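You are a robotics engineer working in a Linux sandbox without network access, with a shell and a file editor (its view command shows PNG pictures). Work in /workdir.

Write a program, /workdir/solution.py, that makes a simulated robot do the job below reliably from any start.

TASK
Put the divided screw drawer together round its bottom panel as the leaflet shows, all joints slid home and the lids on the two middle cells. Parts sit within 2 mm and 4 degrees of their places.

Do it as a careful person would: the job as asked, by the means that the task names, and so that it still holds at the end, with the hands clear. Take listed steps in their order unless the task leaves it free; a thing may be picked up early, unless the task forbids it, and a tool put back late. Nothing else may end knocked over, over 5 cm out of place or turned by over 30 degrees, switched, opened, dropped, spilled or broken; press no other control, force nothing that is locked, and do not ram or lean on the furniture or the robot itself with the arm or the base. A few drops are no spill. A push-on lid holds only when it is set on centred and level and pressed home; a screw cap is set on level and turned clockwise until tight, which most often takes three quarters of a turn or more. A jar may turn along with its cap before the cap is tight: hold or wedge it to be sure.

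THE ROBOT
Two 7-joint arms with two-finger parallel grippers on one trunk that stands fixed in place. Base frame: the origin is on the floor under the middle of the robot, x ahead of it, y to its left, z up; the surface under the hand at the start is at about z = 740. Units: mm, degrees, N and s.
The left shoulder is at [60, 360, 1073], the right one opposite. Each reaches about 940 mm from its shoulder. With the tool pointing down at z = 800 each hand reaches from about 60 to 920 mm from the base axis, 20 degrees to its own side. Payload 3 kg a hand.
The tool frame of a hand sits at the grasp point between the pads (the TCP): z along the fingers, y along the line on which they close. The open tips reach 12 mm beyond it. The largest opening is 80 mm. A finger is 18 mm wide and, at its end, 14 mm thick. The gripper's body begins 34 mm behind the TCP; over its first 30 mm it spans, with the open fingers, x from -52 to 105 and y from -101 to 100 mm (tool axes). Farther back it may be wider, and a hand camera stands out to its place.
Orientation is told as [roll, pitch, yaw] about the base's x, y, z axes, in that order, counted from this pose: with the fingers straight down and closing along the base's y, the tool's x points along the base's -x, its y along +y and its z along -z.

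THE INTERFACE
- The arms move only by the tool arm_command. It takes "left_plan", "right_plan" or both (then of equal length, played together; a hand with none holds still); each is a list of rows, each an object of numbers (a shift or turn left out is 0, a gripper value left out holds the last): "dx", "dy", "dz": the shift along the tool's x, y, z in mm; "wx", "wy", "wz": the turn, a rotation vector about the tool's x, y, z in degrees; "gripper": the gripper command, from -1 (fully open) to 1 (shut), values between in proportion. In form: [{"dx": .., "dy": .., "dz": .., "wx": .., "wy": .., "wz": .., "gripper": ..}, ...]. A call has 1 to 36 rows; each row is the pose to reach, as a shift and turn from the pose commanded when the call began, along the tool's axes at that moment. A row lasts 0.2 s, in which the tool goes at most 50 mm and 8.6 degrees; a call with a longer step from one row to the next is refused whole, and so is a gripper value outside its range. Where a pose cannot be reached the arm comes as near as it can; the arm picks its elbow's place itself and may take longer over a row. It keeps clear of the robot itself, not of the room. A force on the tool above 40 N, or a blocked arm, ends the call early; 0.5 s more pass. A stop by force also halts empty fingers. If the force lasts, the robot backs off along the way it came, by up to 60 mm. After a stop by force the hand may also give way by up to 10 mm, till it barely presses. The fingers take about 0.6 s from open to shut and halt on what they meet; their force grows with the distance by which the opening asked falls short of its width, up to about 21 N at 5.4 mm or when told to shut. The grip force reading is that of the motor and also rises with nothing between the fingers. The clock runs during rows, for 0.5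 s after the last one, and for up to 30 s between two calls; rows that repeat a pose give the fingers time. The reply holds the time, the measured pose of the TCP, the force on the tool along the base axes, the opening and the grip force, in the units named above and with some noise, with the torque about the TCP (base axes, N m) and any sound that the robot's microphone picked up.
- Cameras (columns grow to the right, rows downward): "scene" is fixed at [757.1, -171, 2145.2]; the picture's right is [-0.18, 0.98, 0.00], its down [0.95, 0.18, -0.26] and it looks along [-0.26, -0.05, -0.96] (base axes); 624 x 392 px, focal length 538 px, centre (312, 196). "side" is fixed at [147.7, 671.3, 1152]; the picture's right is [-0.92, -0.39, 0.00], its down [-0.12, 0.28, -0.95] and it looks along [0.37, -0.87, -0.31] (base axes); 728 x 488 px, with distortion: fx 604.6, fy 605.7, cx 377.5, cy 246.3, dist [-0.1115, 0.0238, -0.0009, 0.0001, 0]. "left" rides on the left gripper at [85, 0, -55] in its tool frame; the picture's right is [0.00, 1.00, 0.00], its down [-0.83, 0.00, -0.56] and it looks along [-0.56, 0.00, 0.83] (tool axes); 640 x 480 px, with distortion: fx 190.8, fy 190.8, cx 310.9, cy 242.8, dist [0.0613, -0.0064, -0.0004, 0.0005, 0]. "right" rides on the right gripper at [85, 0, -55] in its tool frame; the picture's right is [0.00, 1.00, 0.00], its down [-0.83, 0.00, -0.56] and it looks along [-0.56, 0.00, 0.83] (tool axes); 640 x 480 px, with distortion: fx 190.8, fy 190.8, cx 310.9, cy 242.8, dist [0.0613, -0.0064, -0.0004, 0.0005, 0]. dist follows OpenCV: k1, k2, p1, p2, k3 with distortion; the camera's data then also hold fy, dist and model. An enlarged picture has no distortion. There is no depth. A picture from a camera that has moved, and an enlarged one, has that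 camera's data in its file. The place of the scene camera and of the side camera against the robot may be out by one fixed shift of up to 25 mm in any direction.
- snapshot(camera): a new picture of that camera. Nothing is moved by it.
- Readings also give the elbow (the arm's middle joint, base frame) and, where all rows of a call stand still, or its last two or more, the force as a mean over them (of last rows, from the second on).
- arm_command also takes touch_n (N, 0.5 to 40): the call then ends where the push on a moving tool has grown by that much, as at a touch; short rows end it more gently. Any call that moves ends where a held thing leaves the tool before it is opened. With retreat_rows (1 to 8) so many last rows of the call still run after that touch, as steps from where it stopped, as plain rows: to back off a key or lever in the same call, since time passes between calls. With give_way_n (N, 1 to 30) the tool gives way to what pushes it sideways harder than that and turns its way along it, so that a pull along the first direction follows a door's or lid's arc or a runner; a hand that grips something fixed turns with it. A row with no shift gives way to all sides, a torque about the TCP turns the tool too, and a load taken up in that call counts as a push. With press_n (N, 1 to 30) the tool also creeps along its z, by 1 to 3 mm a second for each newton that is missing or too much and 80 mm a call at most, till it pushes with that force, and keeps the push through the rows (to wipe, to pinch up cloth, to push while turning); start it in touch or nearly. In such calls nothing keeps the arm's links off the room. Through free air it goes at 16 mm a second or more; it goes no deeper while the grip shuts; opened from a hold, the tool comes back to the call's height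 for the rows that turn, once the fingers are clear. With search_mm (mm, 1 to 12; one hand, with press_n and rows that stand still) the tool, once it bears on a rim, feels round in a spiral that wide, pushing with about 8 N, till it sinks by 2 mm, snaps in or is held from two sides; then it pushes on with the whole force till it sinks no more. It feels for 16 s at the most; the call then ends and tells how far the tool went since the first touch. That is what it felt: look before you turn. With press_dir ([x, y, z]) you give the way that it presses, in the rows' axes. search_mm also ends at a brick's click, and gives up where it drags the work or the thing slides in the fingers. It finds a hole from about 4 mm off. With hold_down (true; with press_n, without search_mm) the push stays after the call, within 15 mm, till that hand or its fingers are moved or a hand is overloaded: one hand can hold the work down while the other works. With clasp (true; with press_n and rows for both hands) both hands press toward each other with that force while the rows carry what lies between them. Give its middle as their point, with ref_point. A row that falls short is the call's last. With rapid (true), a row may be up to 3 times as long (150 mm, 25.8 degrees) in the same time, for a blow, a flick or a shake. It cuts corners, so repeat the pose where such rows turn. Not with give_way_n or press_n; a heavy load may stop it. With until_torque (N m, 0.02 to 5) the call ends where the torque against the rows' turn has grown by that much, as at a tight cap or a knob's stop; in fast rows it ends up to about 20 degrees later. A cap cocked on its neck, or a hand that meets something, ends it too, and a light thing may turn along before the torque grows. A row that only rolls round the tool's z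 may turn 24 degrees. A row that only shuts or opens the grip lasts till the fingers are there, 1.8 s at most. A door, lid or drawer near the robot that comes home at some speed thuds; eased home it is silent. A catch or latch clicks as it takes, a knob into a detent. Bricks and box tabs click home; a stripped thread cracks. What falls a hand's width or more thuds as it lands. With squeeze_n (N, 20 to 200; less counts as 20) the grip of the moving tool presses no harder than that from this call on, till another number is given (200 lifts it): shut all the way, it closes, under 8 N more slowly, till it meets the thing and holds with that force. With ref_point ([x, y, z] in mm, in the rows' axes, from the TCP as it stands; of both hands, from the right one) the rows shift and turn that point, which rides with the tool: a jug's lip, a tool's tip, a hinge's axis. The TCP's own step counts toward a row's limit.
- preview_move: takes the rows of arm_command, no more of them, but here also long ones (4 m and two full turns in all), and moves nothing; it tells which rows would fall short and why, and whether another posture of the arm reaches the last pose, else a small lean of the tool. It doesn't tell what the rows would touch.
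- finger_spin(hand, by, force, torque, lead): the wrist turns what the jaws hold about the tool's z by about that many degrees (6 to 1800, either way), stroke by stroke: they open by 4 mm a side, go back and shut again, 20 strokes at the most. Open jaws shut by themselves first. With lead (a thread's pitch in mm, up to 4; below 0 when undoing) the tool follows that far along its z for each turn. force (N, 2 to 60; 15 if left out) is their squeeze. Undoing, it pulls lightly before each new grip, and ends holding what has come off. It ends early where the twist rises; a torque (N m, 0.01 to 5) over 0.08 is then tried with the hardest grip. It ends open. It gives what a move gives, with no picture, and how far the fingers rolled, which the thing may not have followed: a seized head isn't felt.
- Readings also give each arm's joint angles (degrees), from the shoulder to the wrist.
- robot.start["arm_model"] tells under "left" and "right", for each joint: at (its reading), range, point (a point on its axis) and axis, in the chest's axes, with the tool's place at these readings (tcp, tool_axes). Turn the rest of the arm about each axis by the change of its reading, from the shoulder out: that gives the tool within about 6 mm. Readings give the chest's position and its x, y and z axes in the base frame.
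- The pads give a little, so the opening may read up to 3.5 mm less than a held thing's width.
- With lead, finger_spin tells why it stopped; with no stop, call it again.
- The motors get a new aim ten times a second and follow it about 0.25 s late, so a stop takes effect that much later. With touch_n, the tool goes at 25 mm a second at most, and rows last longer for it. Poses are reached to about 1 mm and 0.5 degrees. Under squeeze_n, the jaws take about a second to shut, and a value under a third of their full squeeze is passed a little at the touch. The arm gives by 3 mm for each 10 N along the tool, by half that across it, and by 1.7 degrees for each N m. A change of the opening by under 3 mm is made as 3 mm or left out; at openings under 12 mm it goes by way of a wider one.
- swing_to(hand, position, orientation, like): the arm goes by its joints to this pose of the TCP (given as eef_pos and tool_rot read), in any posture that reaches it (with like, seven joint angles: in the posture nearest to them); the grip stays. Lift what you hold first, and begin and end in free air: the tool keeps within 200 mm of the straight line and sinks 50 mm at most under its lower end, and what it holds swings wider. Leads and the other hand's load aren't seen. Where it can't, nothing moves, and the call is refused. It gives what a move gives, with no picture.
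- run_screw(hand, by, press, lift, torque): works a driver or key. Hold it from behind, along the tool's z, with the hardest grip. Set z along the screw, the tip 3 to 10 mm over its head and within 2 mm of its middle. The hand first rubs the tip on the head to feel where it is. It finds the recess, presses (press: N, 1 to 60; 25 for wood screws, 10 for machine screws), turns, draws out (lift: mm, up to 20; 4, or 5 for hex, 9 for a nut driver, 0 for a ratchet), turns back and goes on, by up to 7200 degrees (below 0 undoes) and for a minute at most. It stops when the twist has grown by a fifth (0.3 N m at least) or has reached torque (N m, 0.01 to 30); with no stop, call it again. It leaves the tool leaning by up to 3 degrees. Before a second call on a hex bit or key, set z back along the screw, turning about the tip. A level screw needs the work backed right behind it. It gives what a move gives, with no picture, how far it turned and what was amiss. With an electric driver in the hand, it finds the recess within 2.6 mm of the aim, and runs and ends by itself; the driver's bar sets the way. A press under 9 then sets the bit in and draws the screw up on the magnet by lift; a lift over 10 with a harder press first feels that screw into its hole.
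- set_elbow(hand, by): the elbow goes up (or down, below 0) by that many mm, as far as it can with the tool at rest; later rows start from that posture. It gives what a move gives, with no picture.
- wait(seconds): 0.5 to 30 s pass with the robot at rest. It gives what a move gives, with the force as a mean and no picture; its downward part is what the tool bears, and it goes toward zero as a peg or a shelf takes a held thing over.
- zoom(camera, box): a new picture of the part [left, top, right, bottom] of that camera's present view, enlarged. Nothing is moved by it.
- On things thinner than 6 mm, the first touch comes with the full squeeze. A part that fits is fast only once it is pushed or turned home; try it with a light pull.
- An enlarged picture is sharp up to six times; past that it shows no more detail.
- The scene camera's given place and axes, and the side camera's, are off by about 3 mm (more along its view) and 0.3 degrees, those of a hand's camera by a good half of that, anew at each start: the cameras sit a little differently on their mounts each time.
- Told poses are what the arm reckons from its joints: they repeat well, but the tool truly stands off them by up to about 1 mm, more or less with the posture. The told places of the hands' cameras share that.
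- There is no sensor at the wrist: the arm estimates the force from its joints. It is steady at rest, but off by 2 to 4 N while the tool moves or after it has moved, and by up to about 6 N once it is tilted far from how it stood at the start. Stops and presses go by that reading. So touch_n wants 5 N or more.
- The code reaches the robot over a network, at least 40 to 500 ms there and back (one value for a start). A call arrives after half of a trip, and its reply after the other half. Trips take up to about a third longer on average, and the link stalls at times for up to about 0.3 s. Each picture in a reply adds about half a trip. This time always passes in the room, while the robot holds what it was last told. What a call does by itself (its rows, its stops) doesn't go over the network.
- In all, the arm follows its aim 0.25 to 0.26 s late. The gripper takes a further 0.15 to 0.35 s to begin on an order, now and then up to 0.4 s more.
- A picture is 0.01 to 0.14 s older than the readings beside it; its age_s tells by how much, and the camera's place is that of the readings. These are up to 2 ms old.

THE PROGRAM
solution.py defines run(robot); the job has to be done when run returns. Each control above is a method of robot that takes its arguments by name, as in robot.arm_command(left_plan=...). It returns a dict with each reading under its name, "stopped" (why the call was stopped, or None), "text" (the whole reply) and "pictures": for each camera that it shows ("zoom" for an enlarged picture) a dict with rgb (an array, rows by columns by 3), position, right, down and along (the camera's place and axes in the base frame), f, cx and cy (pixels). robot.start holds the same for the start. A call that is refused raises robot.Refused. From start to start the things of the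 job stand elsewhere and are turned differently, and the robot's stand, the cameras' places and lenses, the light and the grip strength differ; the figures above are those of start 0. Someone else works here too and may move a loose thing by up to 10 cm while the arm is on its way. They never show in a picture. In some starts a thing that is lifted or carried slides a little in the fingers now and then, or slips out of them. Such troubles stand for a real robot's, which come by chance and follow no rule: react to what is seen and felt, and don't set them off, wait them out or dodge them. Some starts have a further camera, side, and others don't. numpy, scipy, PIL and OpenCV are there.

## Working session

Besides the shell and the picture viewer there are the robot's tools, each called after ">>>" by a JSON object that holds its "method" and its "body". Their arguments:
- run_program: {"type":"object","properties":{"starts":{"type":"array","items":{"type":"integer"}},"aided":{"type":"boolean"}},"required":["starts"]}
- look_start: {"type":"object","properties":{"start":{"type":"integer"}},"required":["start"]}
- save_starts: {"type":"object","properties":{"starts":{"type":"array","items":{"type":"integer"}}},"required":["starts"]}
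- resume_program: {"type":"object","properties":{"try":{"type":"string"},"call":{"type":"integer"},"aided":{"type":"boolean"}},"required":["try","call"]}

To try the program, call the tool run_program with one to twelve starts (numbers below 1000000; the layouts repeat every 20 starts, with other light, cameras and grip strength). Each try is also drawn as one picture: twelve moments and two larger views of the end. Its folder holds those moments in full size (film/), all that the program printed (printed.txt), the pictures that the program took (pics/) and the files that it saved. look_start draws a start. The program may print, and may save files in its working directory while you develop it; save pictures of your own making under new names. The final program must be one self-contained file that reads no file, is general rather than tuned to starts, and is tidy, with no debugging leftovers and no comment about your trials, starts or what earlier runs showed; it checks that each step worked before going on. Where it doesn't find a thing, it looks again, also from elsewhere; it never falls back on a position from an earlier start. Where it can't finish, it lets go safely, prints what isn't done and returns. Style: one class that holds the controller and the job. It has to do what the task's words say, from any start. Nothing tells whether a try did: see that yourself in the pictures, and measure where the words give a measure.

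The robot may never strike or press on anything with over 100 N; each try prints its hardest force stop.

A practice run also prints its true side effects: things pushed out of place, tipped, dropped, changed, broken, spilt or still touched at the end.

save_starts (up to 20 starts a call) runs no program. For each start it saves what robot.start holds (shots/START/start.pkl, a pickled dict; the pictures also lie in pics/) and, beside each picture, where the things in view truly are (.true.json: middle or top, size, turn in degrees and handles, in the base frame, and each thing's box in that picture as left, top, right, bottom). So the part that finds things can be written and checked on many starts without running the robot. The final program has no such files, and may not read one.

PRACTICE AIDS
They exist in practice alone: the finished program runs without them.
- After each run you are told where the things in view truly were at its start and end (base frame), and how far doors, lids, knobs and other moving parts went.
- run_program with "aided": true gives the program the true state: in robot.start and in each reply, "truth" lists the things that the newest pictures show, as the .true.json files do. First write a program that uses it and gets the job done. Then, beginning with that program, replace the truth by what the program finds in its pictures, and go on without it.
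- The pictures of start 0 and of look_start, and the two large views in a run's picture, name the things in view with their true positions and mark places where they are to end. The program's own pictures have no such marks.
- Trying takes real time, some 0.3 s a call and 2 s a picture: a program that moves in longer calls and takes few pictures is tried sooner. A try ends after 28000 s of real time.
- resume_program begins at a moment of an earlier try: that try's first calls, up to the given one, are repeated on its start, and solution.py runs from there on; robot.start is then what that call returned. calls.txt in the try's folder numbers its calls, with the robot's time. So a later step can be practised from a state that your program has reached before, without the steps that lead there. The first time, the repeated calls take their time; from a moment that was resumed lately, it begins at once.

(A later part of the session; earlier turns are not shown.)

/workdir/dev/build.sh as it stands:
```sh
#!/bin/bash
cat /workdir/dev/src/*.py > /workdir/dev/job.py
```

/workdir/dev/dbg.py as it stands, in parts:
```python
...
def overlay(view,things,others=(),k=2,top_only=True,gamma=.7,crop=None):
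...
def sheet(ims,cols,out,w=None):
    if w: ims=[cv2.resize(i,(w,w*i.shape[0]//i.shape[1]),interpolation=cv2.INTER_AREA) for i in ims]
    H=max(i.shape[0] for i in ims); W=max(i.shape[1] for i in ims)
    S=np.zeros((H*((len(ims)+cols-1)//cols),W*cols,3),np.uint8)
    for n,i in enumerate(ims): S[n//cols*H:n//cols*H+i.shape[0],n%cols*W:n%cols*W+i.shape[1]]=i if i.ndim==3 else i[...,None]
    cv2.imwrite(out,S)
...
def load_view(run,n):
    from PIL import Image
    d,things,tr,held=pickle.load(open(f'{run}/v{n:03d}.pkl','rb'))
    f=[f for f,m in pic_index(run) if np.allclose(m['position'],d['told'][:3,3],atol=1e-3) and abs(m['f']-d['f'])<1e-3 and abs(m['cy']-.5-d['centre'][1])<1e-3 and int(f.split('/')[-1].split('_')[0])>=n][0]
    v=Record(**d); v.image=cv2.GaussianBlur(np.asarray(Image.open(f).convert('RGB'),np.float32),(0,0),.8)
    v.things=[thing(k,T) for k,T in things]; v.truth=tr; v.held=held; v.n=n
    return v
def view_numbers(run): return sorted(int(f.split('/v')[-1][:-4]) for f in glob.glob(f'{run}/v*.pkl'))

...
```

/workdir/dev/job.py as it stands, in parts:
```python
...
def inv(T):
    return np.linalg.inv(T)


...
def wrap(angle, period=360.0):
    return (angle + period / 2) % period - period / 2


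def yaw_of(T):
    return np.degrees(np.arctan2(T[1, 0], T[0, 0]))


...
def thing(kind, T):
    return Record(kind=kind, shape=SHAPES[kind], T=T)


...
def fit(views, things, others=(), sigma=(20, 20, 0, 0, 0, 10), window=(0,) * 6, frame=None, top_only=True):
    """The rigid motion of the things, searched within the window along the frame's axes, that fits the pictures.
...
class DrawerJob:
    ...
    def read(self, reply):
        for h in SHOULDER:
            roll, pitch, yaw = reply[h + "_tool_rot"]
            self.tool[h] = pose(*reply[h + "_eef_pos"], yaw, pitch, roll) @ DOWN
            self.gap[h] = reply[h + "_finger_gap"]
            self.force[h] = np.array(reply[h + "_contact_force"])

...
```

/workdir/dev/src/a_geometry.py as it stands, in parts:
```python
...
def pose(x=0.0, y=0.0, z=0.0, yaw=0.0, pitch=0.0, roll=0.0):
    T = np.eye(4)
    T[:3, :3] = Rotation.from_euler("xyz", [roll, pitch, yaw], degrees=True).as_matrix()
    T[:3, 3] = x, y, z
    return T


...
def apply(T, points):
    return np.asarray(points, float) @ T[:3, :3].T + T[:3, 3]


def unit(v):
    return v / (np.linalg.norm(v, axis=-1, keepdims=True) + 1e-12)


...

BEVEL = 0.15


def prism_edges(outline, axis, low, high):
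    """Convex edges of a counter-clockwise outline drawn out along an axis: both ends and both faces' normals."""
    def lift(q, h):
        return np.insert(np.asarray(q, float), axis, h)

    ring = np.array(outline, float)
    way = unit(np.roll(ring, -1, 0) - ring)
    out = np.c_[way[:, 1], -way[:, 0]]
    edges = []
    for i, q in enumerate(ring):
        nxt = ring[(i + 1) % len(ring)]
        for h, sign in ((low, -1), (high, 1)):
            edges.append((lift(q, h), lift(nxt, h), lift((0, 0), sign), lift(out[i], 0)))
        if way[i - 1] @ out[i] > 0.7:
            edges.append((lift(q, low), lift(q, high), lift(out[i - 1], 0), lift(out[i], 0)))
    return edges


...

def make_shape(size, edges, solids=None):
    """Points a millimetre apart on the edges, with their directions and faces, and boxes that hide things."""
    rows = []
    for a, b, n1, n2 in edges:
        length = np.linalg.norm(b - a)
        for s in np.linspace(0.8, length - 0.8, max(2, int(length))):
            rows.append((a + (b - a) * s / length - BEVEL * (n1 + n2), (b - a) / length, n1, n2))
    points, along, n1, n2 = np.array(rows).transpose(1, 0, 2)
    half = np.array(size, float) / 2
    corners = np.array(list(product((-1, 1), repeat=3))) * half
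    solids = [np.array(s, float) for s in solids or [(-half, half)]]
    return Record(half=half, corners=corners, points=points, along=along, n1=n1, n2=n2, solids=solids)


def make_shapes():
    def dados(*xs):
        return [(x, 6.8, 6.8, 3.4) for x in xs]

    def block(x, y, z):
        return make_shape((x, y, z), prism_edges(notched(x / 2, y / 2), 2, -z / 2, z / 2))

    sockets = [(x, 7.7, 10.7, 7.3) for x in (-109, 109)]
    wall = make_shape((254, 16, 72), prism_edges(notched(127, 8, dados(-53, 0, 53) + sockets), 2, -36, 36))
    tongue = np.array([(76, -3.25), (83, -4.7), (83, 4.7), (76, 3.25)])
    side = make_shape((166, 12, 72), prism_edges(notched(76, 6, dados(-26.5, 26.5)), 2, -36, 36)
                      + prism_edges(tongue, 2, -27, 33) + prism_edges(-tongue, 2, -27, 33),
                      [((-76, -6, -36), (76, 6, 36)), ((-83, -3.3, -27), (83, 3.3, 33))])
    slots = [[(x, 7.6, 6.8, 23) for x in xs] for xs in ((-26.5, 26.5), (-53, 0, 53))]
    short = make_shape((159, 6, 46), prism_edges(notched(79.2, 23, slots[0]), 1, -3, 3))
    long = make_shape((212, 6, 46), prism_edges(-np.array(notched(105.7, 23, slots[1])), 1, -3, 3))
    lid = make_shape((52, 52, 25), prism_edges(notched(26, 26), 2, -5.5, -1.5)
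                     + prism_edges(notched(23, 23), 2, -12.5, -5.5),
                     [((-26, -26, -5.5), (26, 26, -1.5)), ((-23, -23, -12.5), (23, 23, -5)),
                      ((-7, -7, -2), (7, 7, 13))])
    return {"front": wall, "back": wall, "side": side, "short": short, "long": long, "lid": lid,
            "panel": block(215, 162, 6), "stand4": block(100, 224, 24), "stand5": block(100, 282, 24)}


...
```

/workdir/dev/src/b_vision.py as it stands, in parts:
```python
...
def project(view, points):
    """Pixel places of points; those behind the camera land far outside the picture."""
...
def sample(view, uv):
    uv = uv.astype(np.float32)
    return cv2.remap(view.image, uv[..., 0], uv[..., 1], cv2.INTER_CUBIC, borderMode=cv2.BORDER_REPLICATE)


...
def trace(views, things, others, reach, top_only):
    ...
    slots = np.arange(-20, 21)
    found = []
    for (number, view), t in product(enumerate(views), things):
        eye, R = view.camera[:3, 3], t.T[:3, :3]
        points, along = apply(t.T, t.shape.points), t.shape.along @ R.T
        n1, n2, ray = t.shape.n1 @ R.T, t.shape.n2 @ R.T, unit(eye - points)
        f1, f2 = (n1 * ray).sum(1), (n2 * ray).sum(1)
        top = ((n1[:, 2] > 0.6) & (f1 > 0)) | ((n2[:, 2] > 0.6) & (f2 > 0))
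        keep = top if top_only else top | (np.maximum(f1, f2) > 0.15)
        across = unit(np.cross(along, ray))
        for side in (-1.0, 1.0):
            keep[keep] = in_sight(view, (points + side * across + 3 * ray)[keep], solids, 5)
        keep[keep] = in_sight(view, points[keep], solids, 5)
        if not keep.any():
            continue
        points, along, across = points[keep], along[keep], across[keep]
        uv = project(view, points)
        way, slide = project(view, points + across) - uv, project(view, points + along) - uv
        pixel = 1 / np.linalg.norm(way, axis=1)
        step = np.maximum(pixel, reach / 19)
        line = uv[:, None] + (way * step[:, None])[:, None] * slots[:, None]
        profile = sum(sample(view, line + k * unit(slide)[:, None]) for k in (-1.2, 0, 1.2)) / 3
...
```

View /workdir/pics/a.png

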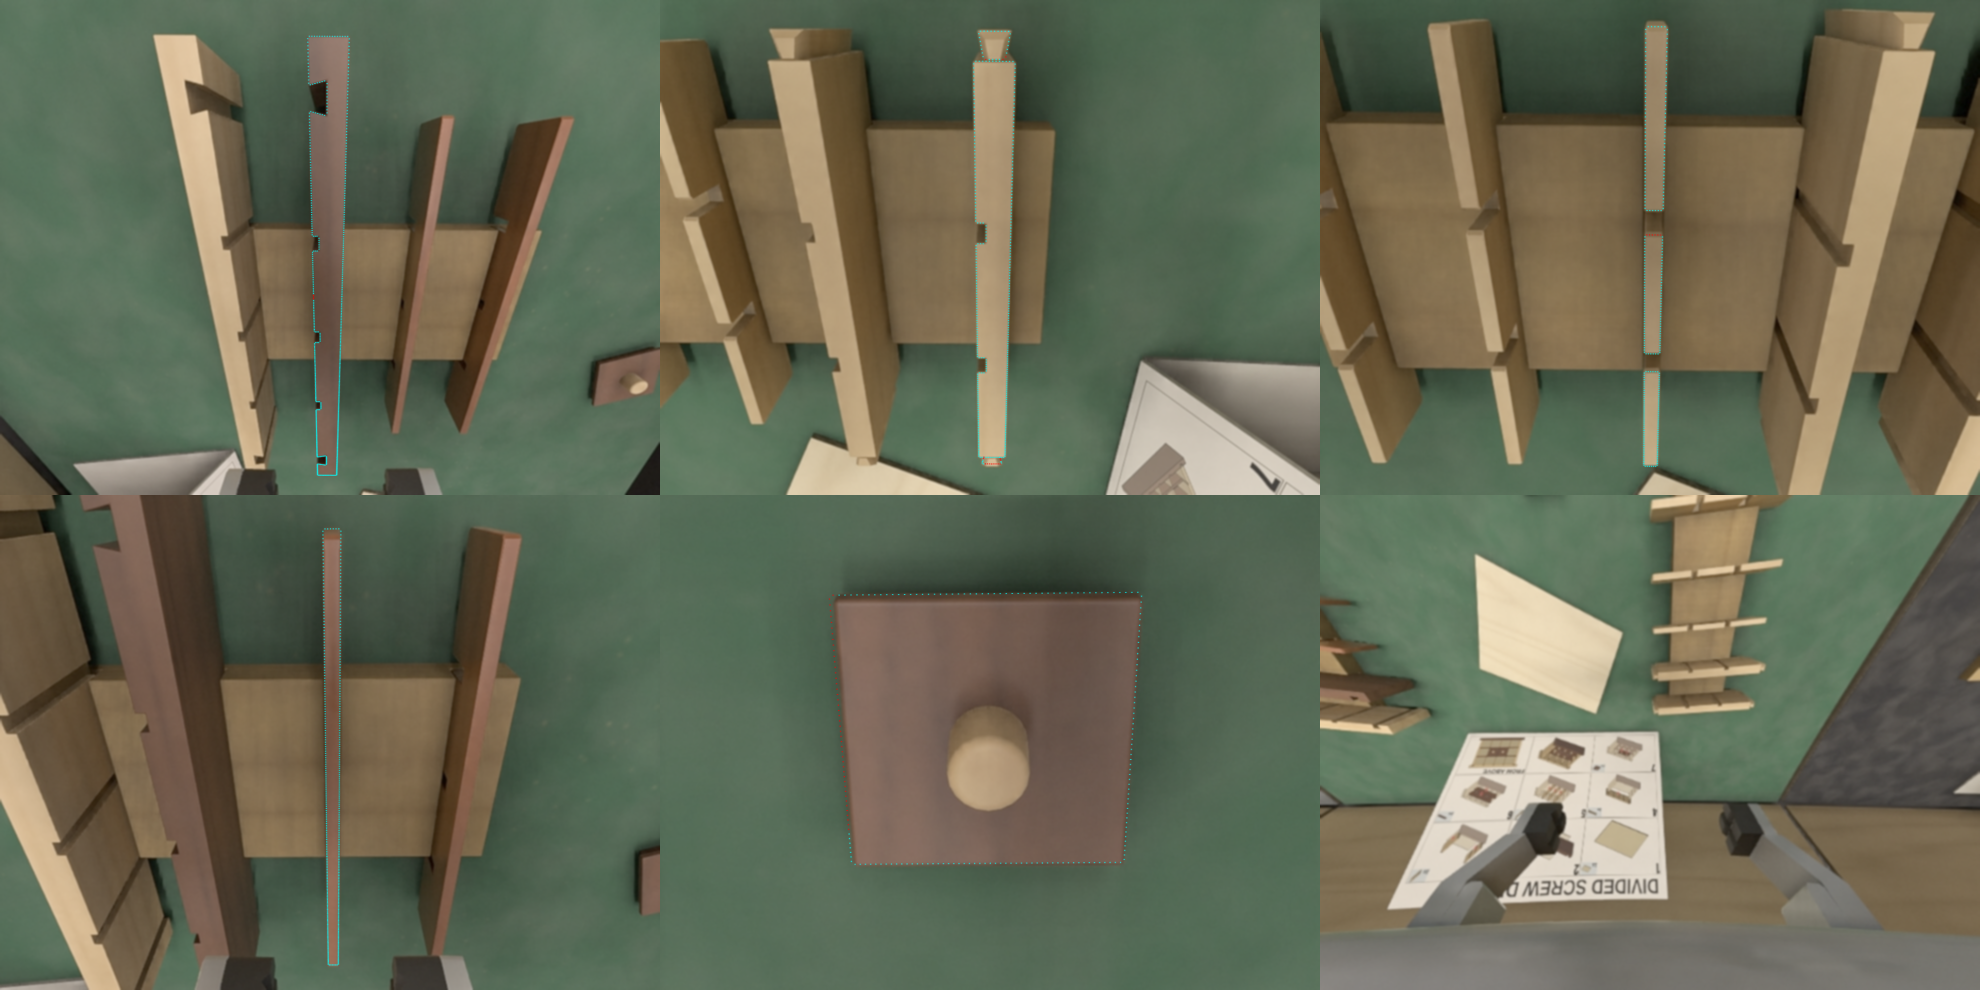

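```bash
cd /workdir/dev && cat > t3.py <<'E'
from dbg import *
ims=[]
for run in ('../runs/010_start18','../runs/010_start7'):
  N=[n for n in view_numbers(run) if load_view(run,n).held]
  for i in range(0,len(N),3):
    V=[load_view(run,n) for n in N[i:i+3]]; h,kind,grip=V[0].held; tool=V[0].tool
    t=thing(kind,tool@grip)
    for tag,W in (('wide',V[:1]),('two',V[1:])):
        r=fit(W,[t],[],sigma=(3,.7,3,.15,2,.4),window=(4,0,3,0,3,0),frame=tool)
        G=inv(tool)@r.motion@t.T
        print(kind,tag,'sup%.2f n%d'%(r.support,r.seen),r.step,r.spread,'lat %.2f yaw %.2f'%((inv(G))[1,3],wrap(yaw_of(G),180)))
    t.T=r.motion@t.T
    if '18' in run and i%6==3: ims+=[overlay(v,[t],k=2) for v in V[(0 if kind=='lid' else 1):][:2]]
sheet(ims,4,'../pics/a.png',500)
E
python3 t3.py
```

```text
front wide sup0.74 n232 [ 0.2   0.26  0.41 -0.   -0.17 -0.22] [0.32 0.07 0.27 0.15 0.25 0.06] lat 0.46 yaw -0.27
front two sup0.86 n242 [ 0.28  0.12  0.19 -0.   -0.15 -0.2 ] [0.26 0.05 0.21 0.15 0.21 0.05] lat 0.32 yaw -0.25
front wide sup0.77 n238 [ 0.68  0.47  0.4   0.    0.32 -0.21] [0.31 0.07 0.26 0.15 0.24 0.06] lat 0.67 yaw -0.26
front two sup0.86 n243 [ 0.54  0.34  0.24 -0.    0.12 -0.21] [0.26 0.05 0.2  0.15 0.21 0.05] lat 0.54 yaw -0.26
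side wide sup0.82 n209 [ 0.13 -0.19  0.2  -0.01  0.34  0.08] [0.16 0.06 0.16 0.15 0.25 0.06] lat 0.10 yaw -0.03
side two sup0.81 n232 [ 0.06 -0.19  0.17 -0.01  0.27  0.09] [0.15 0.05 0.15 0.15 0.22 0.06] lat 0.10 yaw -0.02
side wide sup0.85 n210 [ 0.24 -0.01  0.38 -0.01  0.19  0.21] [0.16 0.06 0.16 0.15 0.24 0.06] lat 0.28 yaw 0.10
side two sup0.83 n234 [ 0.41  0.01  0.44 -0.01  0.29  0.19] [0.14 0.05 0.14 0.15 0.22 0.05] lat 0.29 yaw 0.08
short wide sup0.85 n179 [ 2.1   0.65 -0.8   0.    0.36 -0.01] [0.71 0.05 0.4  0.15 0.32 0.06] lat -0.26 yaw 0.06
short two sup0.83 n197 [-0.61  0.69  0.29  0.    0.59 -0.01] [0.24 0.05 0.2  0.15 0.31 0.05] lat -0.31 yaw 0.06
short wide sup0.83 n180 [ 1.89  0.33 -0.58  0.    0.31  0.06] [0.72 0.05 0.41 0.15 0.32 0.06] lat 0.06 yaw 0.13
short two sup0.81 n198 [-0.64  0.26  0.76 -0.    0.24  0.08] [0.27 0.05 0.2  0.15 0.29 0.05] lat 0.13 yaw 0.15
long wide sup0.87 n173 [-1.17  0.34 -1.15  0.   -0.05 -0.11] [0.41 0.05 0.83 0.15 0.95 0.06] lat 0.53 yaw -0.11
long two sup0.87 n185 [-1.17  0.31 -1.18  0.   -0.04 -0.09] [0.38 0.05 0.76 0.15 0.87 0.06] lat 0.50 yaw -0.09
long wide sup0.86 n172 [-1.19  0.36 -1.17  0.    0.64 -0.25] [0.43 0.06 0.82 0.15 0.94 0.06] lat 0.55 yaw -0.25
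long two sup0.85 n189 [ 0.32  0.34 -1.21  0.    0.21 -0.25] [0.89 0.05 0.73 0.15 0.84 0.06] lat 0.53 yaw -0.25
lid wide sup0.86 n98 [-2.58  0.19  0.83 -0.01  0.09  0.16] [0.2  0.1  0.36 0.14 1.26 0.24] lat 0.55 yaw -0.11
lid two sup0.85 n98 [-2.7   0.2   0.94 -0.01  0.27  0.09] [0.22 0.1  0.37 0.14 1.31 0.25] lat 0.55 yaw -0.18
lid wide sup0.86 n99 [-2.07  0.3   0.79 -0.01  0.11  0.16] [0.2  0.1  0.34 0.14 1.2  0.24] lat 0.65 yaw -0.11
lid two sup0.88 n97 [-2.9   0.32  0.91 -0.01  0.15  0.1 ] [0.21 0.1  0.37 0.14 1.29 0.25] lat 0.67 yaw -0.17
front wide sup0.75 n222 [ 0.12  0.44  0.26 -0.   -0.22 -0.01] [0.29 0.08 0.28 0.15 0.27 0.07] lat 0.80 yaw 0.01
front two sup0.87 n220 [ 0.09  0.38  0.12 -0.   -0.14  0.03] [0.21 0.06 0.21 0.15 0.23 0.06] lat 0.74 yaw 0.04
front wide sup0.76 n206 [ 0.55  0.06 -0.06 -0.    0.24 -0.04] [0.29 0.09 0.29 0.15 0.28 0.07] lat 0.42 yaw -0.03
front two sup0.87 n216 [ 0.26 -0.01  0.02 -0.    0.09  0.03] [0.22 0.06 0.21 0.15 0.23 0.06] lat 0.35 yaw 0.05
side wide sup0.83 n216 [ 0.09 -0.92  0.43 -0.01  0.3   0.13] [0.15 0.06 0.17 0.15 0.24 0.06] lat -0.66 yaw 0.25
side two sup0.84 n229 [ 0.15 -0.93  0.37 -0.01  0.31  0.15] [0.14 0.05 0.15 0.15 0.22 0.06] lat -0.67 yaw 0.27
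side wide sup0.82 n209 [ 0.44 -0.92 -0.5  -0.01  0.52  0.14] [0.15 0.06 0.2  0.15 0.3  0.07] lat -0.65 yaw 0.26
side two sup0.86 n226 [ 0.46 -1.   -0.31 -0.01  0.46  0.18] [0.13 0.05 0.17 0.15 0.26 0.06] lat -0.74 yaw 0.29
short wide sup0.85 n176 [ 1.11 -1.05 -0.3  -0.    0.25  0.04] [0.31 0.06 0.23 0.15 0.29 0.07] lat 1.01 yaw 0.18
short two sup0.86 n191 [ 0.7  -1.08 -0.29 -0.    0.55  0.07] [0.23 0.05 0.18 0.15 0.27 0.06] lat 1.04 yaw 0.21
short wide sup0.82 n168 [-0.8  -0.15  0.43 -0.    0.35  0.08] [0.25 0.06 0.21 0.15 0.32 0.07] lat 0.11 yaw 0.23
short two sup0.83 n190 [ 1.61 -0.15 -0.4  -0.    0.29  0.09] [0.3  0.05 0.21 0.15 0.27 0.06] lat 0.11 yaw 0.24
long wide sup0.90 n153 [ 0.02  0.38 -0.86  0.   -0.29  0.09] [3.   0.07 1.   0.15 1.13 0.08] lat 0.58 yaw -0.10
long two sup0.89 n178 [ 1.19  0.38 -0.99  0.   -0.26  0.09] [0.24 0.06 0.9  0.15 1.04 0.07] lat 0.59 yaw -0.10
long wide sup0.89 n153 [ 0.03  0.42 -1.69  0.    0.2   0.12] [3.   0.07 1.   0.15 1.13 0.08] lat 0.63 yaw -0.07
long two sup0.89 n176 [ 1.    0.33 -1.25  0.   -0.06  0.11] [0.24 0.06 0.92 0.15 1.06 0.07] lat 0.54 yaw -0.07
lid wide sup0.86 n42 [-0.    0.25  0.41 -0.    0.13  0.08] [3.   0.11 0.32 0.15 1.36 0.34] lat 0.29 yaw 0.11
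lid two sup0.86 n99 [-1.56  0.24  0.4   0.01  0.17  0.07] [0.2  0.1  0.36 0.14 1.28 0.24] lat 0.28 yaw 0.11
lid wide sup0.92 n42 [-0.    0.28  0.21 -0.01  0.09  0.05] [3.   0.11 0.31 0.15 1.34 0.34] lat 0.32 yaw 0.09
lid two sup0.76 n108 [ 2.9   0.13  0.27 -0.    0.04  0.01] [0.17 0.09 0.27 0.15 1.23 0.26] lat 0.18 yaw 0.04
```

View /workdir/pics/a.png

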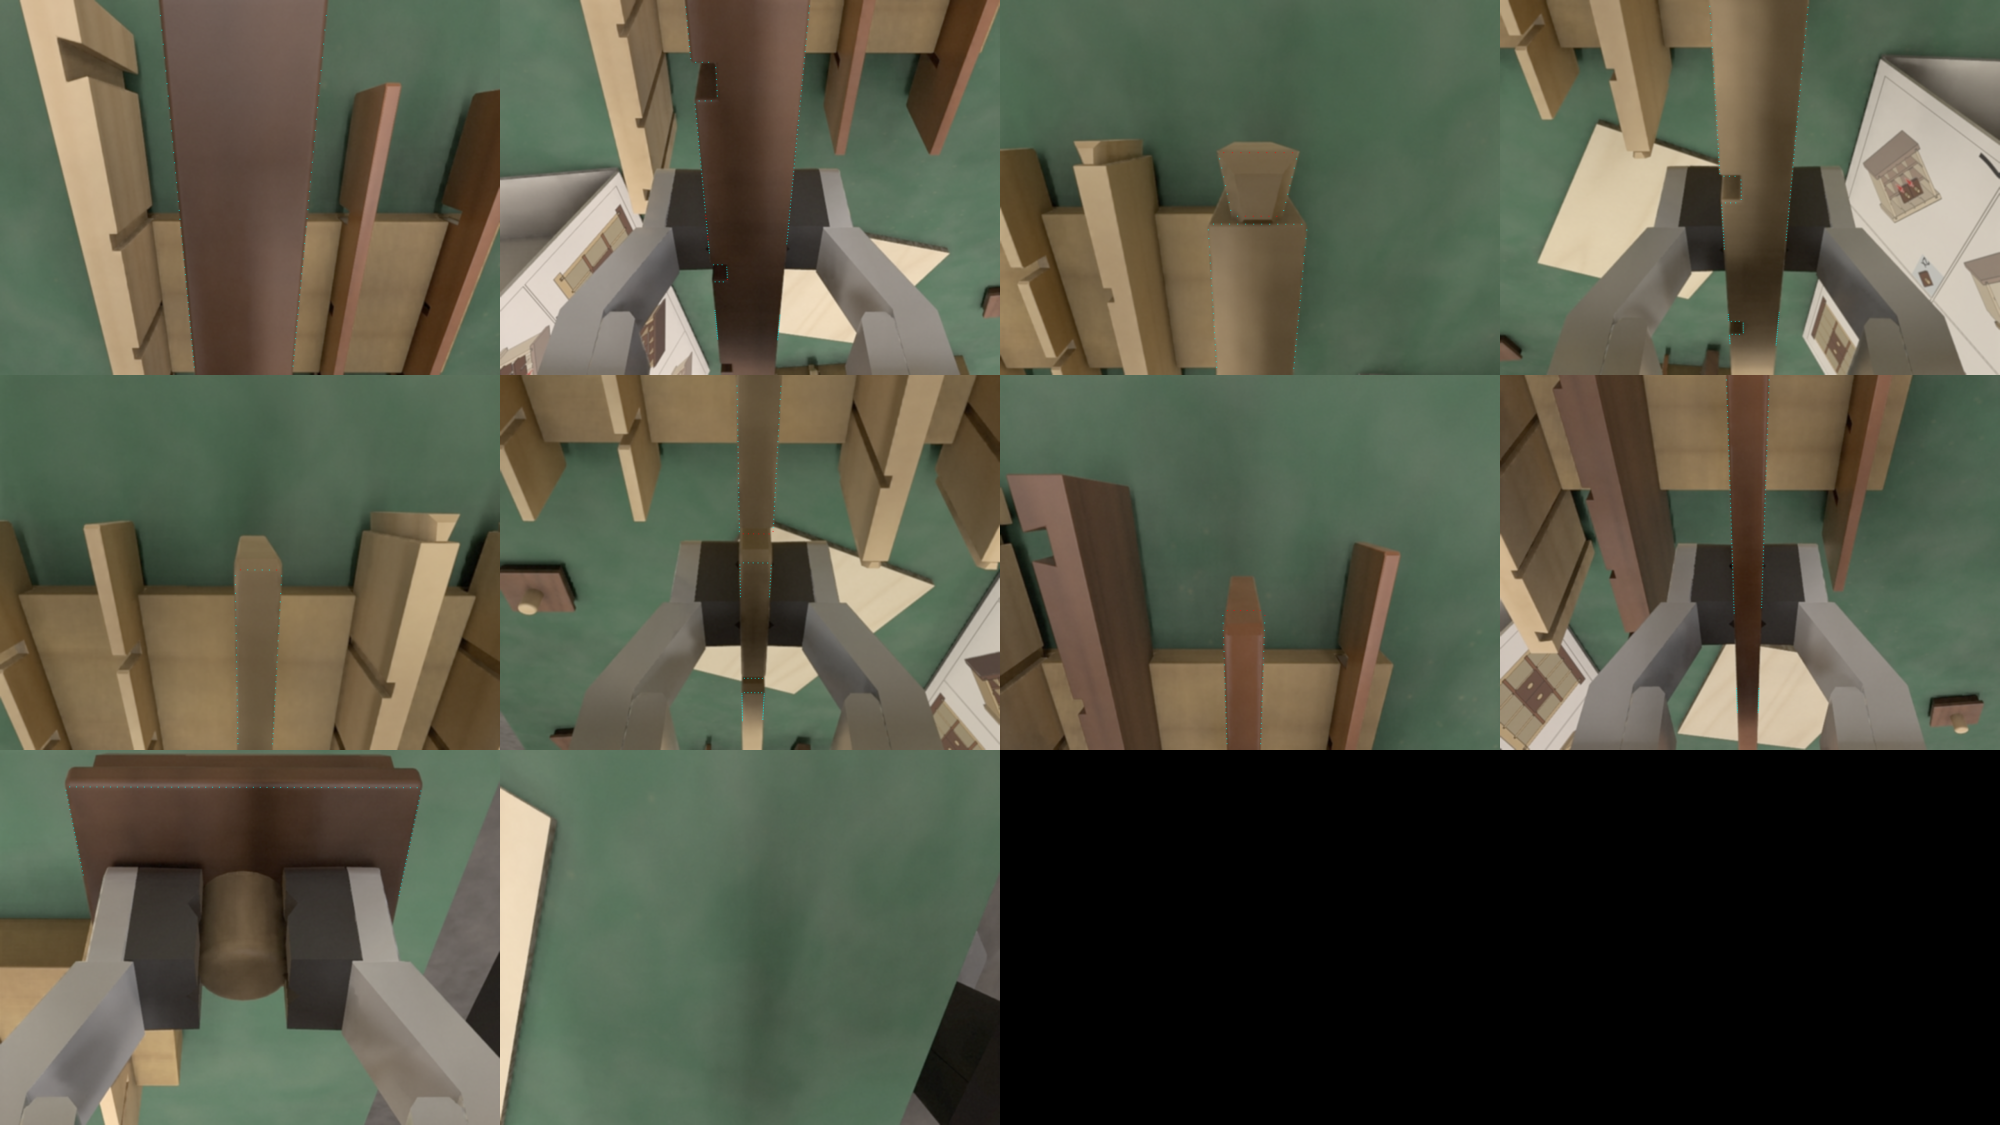

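```bash
cd /workdir/dev && python3 - <<'E'
import re
s=open('src/a_geometry.py').read()
s=s.replace("BEVEL = 0.15\n","ROUNDING = 0.5\n")
s=s.replace("a + (b - a) * s / length - BEVEL * (n1 + n2)","a + (b - a) * s / length - ROUNDING * (n1 + n2) / (1 + n1 @ n2)")
s=s.replace("if way[i - 1] @ out[i] > 0.7:","if way[i - 1] @ out[i] > 0.3:")
s=s.replace('''        for s in np.linspace(0.8, length - 0.8, max(2, int(length))):''','''        for s in np.linspace(0.8, length - 0.8, int(length)) if length > 2.5 else ():''')
s=s.replace('''def make_shape(size''','''def slotted(half_x, xs):
    """A divider's profile: chamfered corners, and slots from the upper edge to the middle."""
    ring = [(-half_x, -22), (1 - half_x, -23), (half_x - 1, -23), (half_x, -22), (half_x, 22), (half_x - 1, 23)]
    for x in sorted(xs, reverse=True):
        ring += [(x + 4.4, 23), (x + 3.4, 22), (x + 3.4, 0), (x - 3.4, 0), (x - 3.4, 22), (x - 4.4, 23)]
    return np.array(ring + [(1 - half_x, 23), (-half_x, 22)])


def make_shape(size''')
i=s.index("    slots = [["); j=s.index("    lid = ")
s=s[:i]+'''    short = make_shape((159, 6, 46), prism_edges(slotted(79.5, (-26.5, 26.5)), 1, -3, 3))
    long = make_shape((212, 6, 46), prism_edges(-slotted(106, (-53, 0, 53)), 1, -3, 3))
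'''+s[j:]
open('src/a_geometry.py','w').write(s)
s=open('src/b_vision.py').read()
s=s.replace('''        across = unit(np.cross(along, ray))
''','''        across = unit(np.cross(along, ray))
        middle = unit(n1 + n2)
        rim = across * np.sign((across * middle).sum(1, keepdims=True))
        points = points + ROUNDING * np.where((f1 * f2 < 0)[:, None], rim, middle)
''')
s=s.replace("top | (np.maximum(f1, f2) > 0.15)","top | (np.maximum(f1, f2) > 0.02)")
open('src/b_vision.py','w').write(s)
E
./build.sh; cat > t4.py <<'E'
from dbg import *
from rect import tile
from PIL import Image, ImageDraw
def rect(v,T,w,h,res=24,c=(0,0)):
    xs=(np.arange(int(w*res))+.5)/res-w/2+c[0]; ys=-((np.arange(int(h*res))+.5)/res-h/2)+c[1]
    X,Y=np.meshgrid(xs,ys); im=sample(v,project(v,apply(T,np.dstack([X,Y,0*X]))))
    lo,hi=np.percentile(im,(1,99.5)); im=np.clip((im-lo)/(hi-lo),0,1)**.8*255
    I=Image.fromarray(im.astype(np.uint8)); D=ImageDraw.Draw(I)
    for x in range(int(c[0]-w/2),int(c[0]+w/2)+1):
        for y in range(int(c[1]-h/2),int(c[1]+h/2)+1):
            u,vv=(x-c[0]+w/2)*res,(h/2-y+c[1])*res; D.point((u,vv),fill=(0,255,255))
            if x%5==0 and y%5==0: D.line((u-2,vv,u+2,vv),fill=(0,255,255)); D.line((u,vv-2,u,vv+2),fill=(0,255,255)); D.text((u+2,vv),'%d,%d'%(x,y),fill=(255,255,0))
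    return np.array(I)[...,::-1]
if __name__=='__main__':
  ims=[]
  for run in ('../runs/010_start18','../runs/010_start7'):
    N=[n for n in view_numbers(run) if load_view(run,n).held]
    for i in range(12,len(N),3):
        V=[load_view(run,n) for n in N[i:i+3]]; h,kind,grip=V[0].held; tool=V[0].tool
        t=thing(kind,tool@grip)
        for tag,W in (('wide',V[:1]),('two',V[1:])):
            r=fit(W,[t],[],sigma=(3,.7,3,.15,2,.4),window=(4,0,3,0,3,0),frame=tool,top_only=False)
            G=inv(tool)@r.motion@t.T
            print(kind,tag,'sup%.2f n%d'%(r.support,r.seen),r.step,r.spread,'lat %.2f yaw %.2f'%((inv(G))[1,3],wrap(yaw_of(G),180)))
        t.T=r.motion@t.T
        if i%6==3:
            sg=np.sign(apply(inv(t.T),V[0].camera[:3,3])[0])
            if kind!='lid': ims.append(rect(V[1],t.T@pose(z=23),22,10,c=(round(sg*(t.shape.half[0]-2)),0)))
            else: ims.append(rect(V[0],t.T@pose(z=-1.5),22,10,c=(sg*30,24)))
  sheet(ims,3,'../pics/a.png')
E
python3 t4.py
```

```text
short wide sup0.83 n189 [-0.18  0.69  0.57  0.01 -0.18 -0.  ] [0.23 0.05 0.2  0.15 0.29 0.06] lat -0.30 yaw 0.07
short two sup0.88 n206 [-0.22  0.71  0.57  0.03 -0.11  0.  ] [0.17 0.05 0.15 0.15 0.24 0.05] lat -0.33 yaw 0.07
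short wide sup0.82 n190 [ 0.03  0.37  0.66  0.   -0.24  0.06] [0.27 0.05 0.2  0.15 0.27 0.06] lat 0.02 yaw 0.14
short two sup0.81 n207 [ 0.03  0.27  0.82  0.   -0.25  0.07] [0.36 0.05 0.23 0.15 0.26 0.05] lat 0.12 yaw 0.14
long wide sup0.86 n195 [-2.53  0.36  0.85  0.1  -0.17 -0.13] [0.3  0.05 0.91 0.13 0.76 0.06] lat 0.55 yaw -0.13
long two sup0.84 n212 [-2.56  0.33  0.84  0.11 -0.34 -0.11] [0.28 0.05 0.82 0.13 0.69 0.05] lat 0.52 yaw -0.11
long wide sup0.84 n195 [-2.76  0.37  0.73  0.05  0.27 -0.26] [0.32 0.05 0.91 0.13 0.76 0.06] lat 0.56 yaw -0.26
long two sup0.85 n210 [-3.02  0.36  0.85  0.06  0.24 -0.26] [0.32 0.05 0.81 0.13 0.69 0.05] lat 0.54 yaw -0.25
lid wide sup0.77 n116 [-2.7   0.21  1.14 -0.01  0.81  0.13] [0.2  0.09 0.34 0.14 1.14 0.24] lat 0.56 yaw -0.13
lid two sup0.79 n127 [-2.78  0.21  1.19 -0.01  0.79  0.1 ] [0.22 0.1  0.27 0.14 0.7  0.24] lat 0.56 yaw -0.17
lid wide sup0.78 n115 [-2.22  0.3   0.9  -0.01 -0.05  0.17] [0.2  0.09 0.33 0.14 1.12 0.24] lat 0.65 yaw -0.10
lid two sup0.79 n127 [-3.02  0.32  1.04 -0.01  0.11  0.14] [0.21 0.09 0.26 0.14 0.67 0.24] lat 0.67 yaw -0.13
short wide sup0.85 n187 [-0.5  -1.06  0.7  -0.06 -0.12  0.05] [0.2  0.06 0.18 0.14 0.27 0.06] lat 1.02 yaw 0.19
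short two sup0.89 n208 [-0.4  -1.08  0.6  -0.09 -0.05  0.08] [0.16 0.05 0.15 0.14 0.22 0.06] lat 1.04 yaw 0.22
short wide sup0.86 n186 [-0.28 -0.16  0.52 -0.04 -0.09  0.11] [0.17 0.06 0.16 0.14 0.25 0.06] lat 0.12 yaw 0.25
short two sup0.87 n207 [-0.23 -0.17  0.69 -0.06 -0.1   0.12] [0.16 0.05 0.15 0.14 0.22 0.06] lat 0.12 yaw 0.26
long wide sup0.90 n153 [ 0.02  0.37  1.04  0.   -0.59  0.09] [3.   0.06 1.1  0.15 1.22 0.07] lat 0.57 yaw -0.10
long two sup0.87 n184 [ 1.47  0.37  0.91  0.   -0.62  0.09] [0.24 0.06 0.99 0.15 1.13 0.07] lat 0.58 yaw -0.09
long wide sup0.89 n151 [ 0.02  0.41  0.4   0.   -0.39  0.14] [3.   0.07 1.12 0.15 1.24 0.08] lat 0.61 yaw -0.05
long two sup0.87 n182 [ 1.24  0.32  0.73  0.   -0.65  0.13] [0.24 0.06 1.01 0.15 1.15 0.07] lat 0.53 yaw -0.06
lid wide sup0.86 n43 [-0.    0.24  0.57 -0.    0.2   0.08] [3.   0.11 0.31 0.15 1.35 0.34] lat 0.28 yaw 0.12
lid two sup0.79 n126 [-1.6   0.25  0.06  0.01 -1.88  0.03] [0.2  0.1  0.28 0.14 0.7  0.22] lat 0.30 yaw 0.07
lid wide sup0.91 n43 [-0.    0.28  0.36 -0.01  0.12  0.05] [3.   0.11 0.31 0.15 1.33 0.34] lat 0.32 yaw 0.08
lid two sup0.60 n136 [ 2.78  0.13  0.42 -0.    0.07  0.01] [0.18 0.09 0.28 0.15 1.25 0.26] lat 0.17 yaw 0.05
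```

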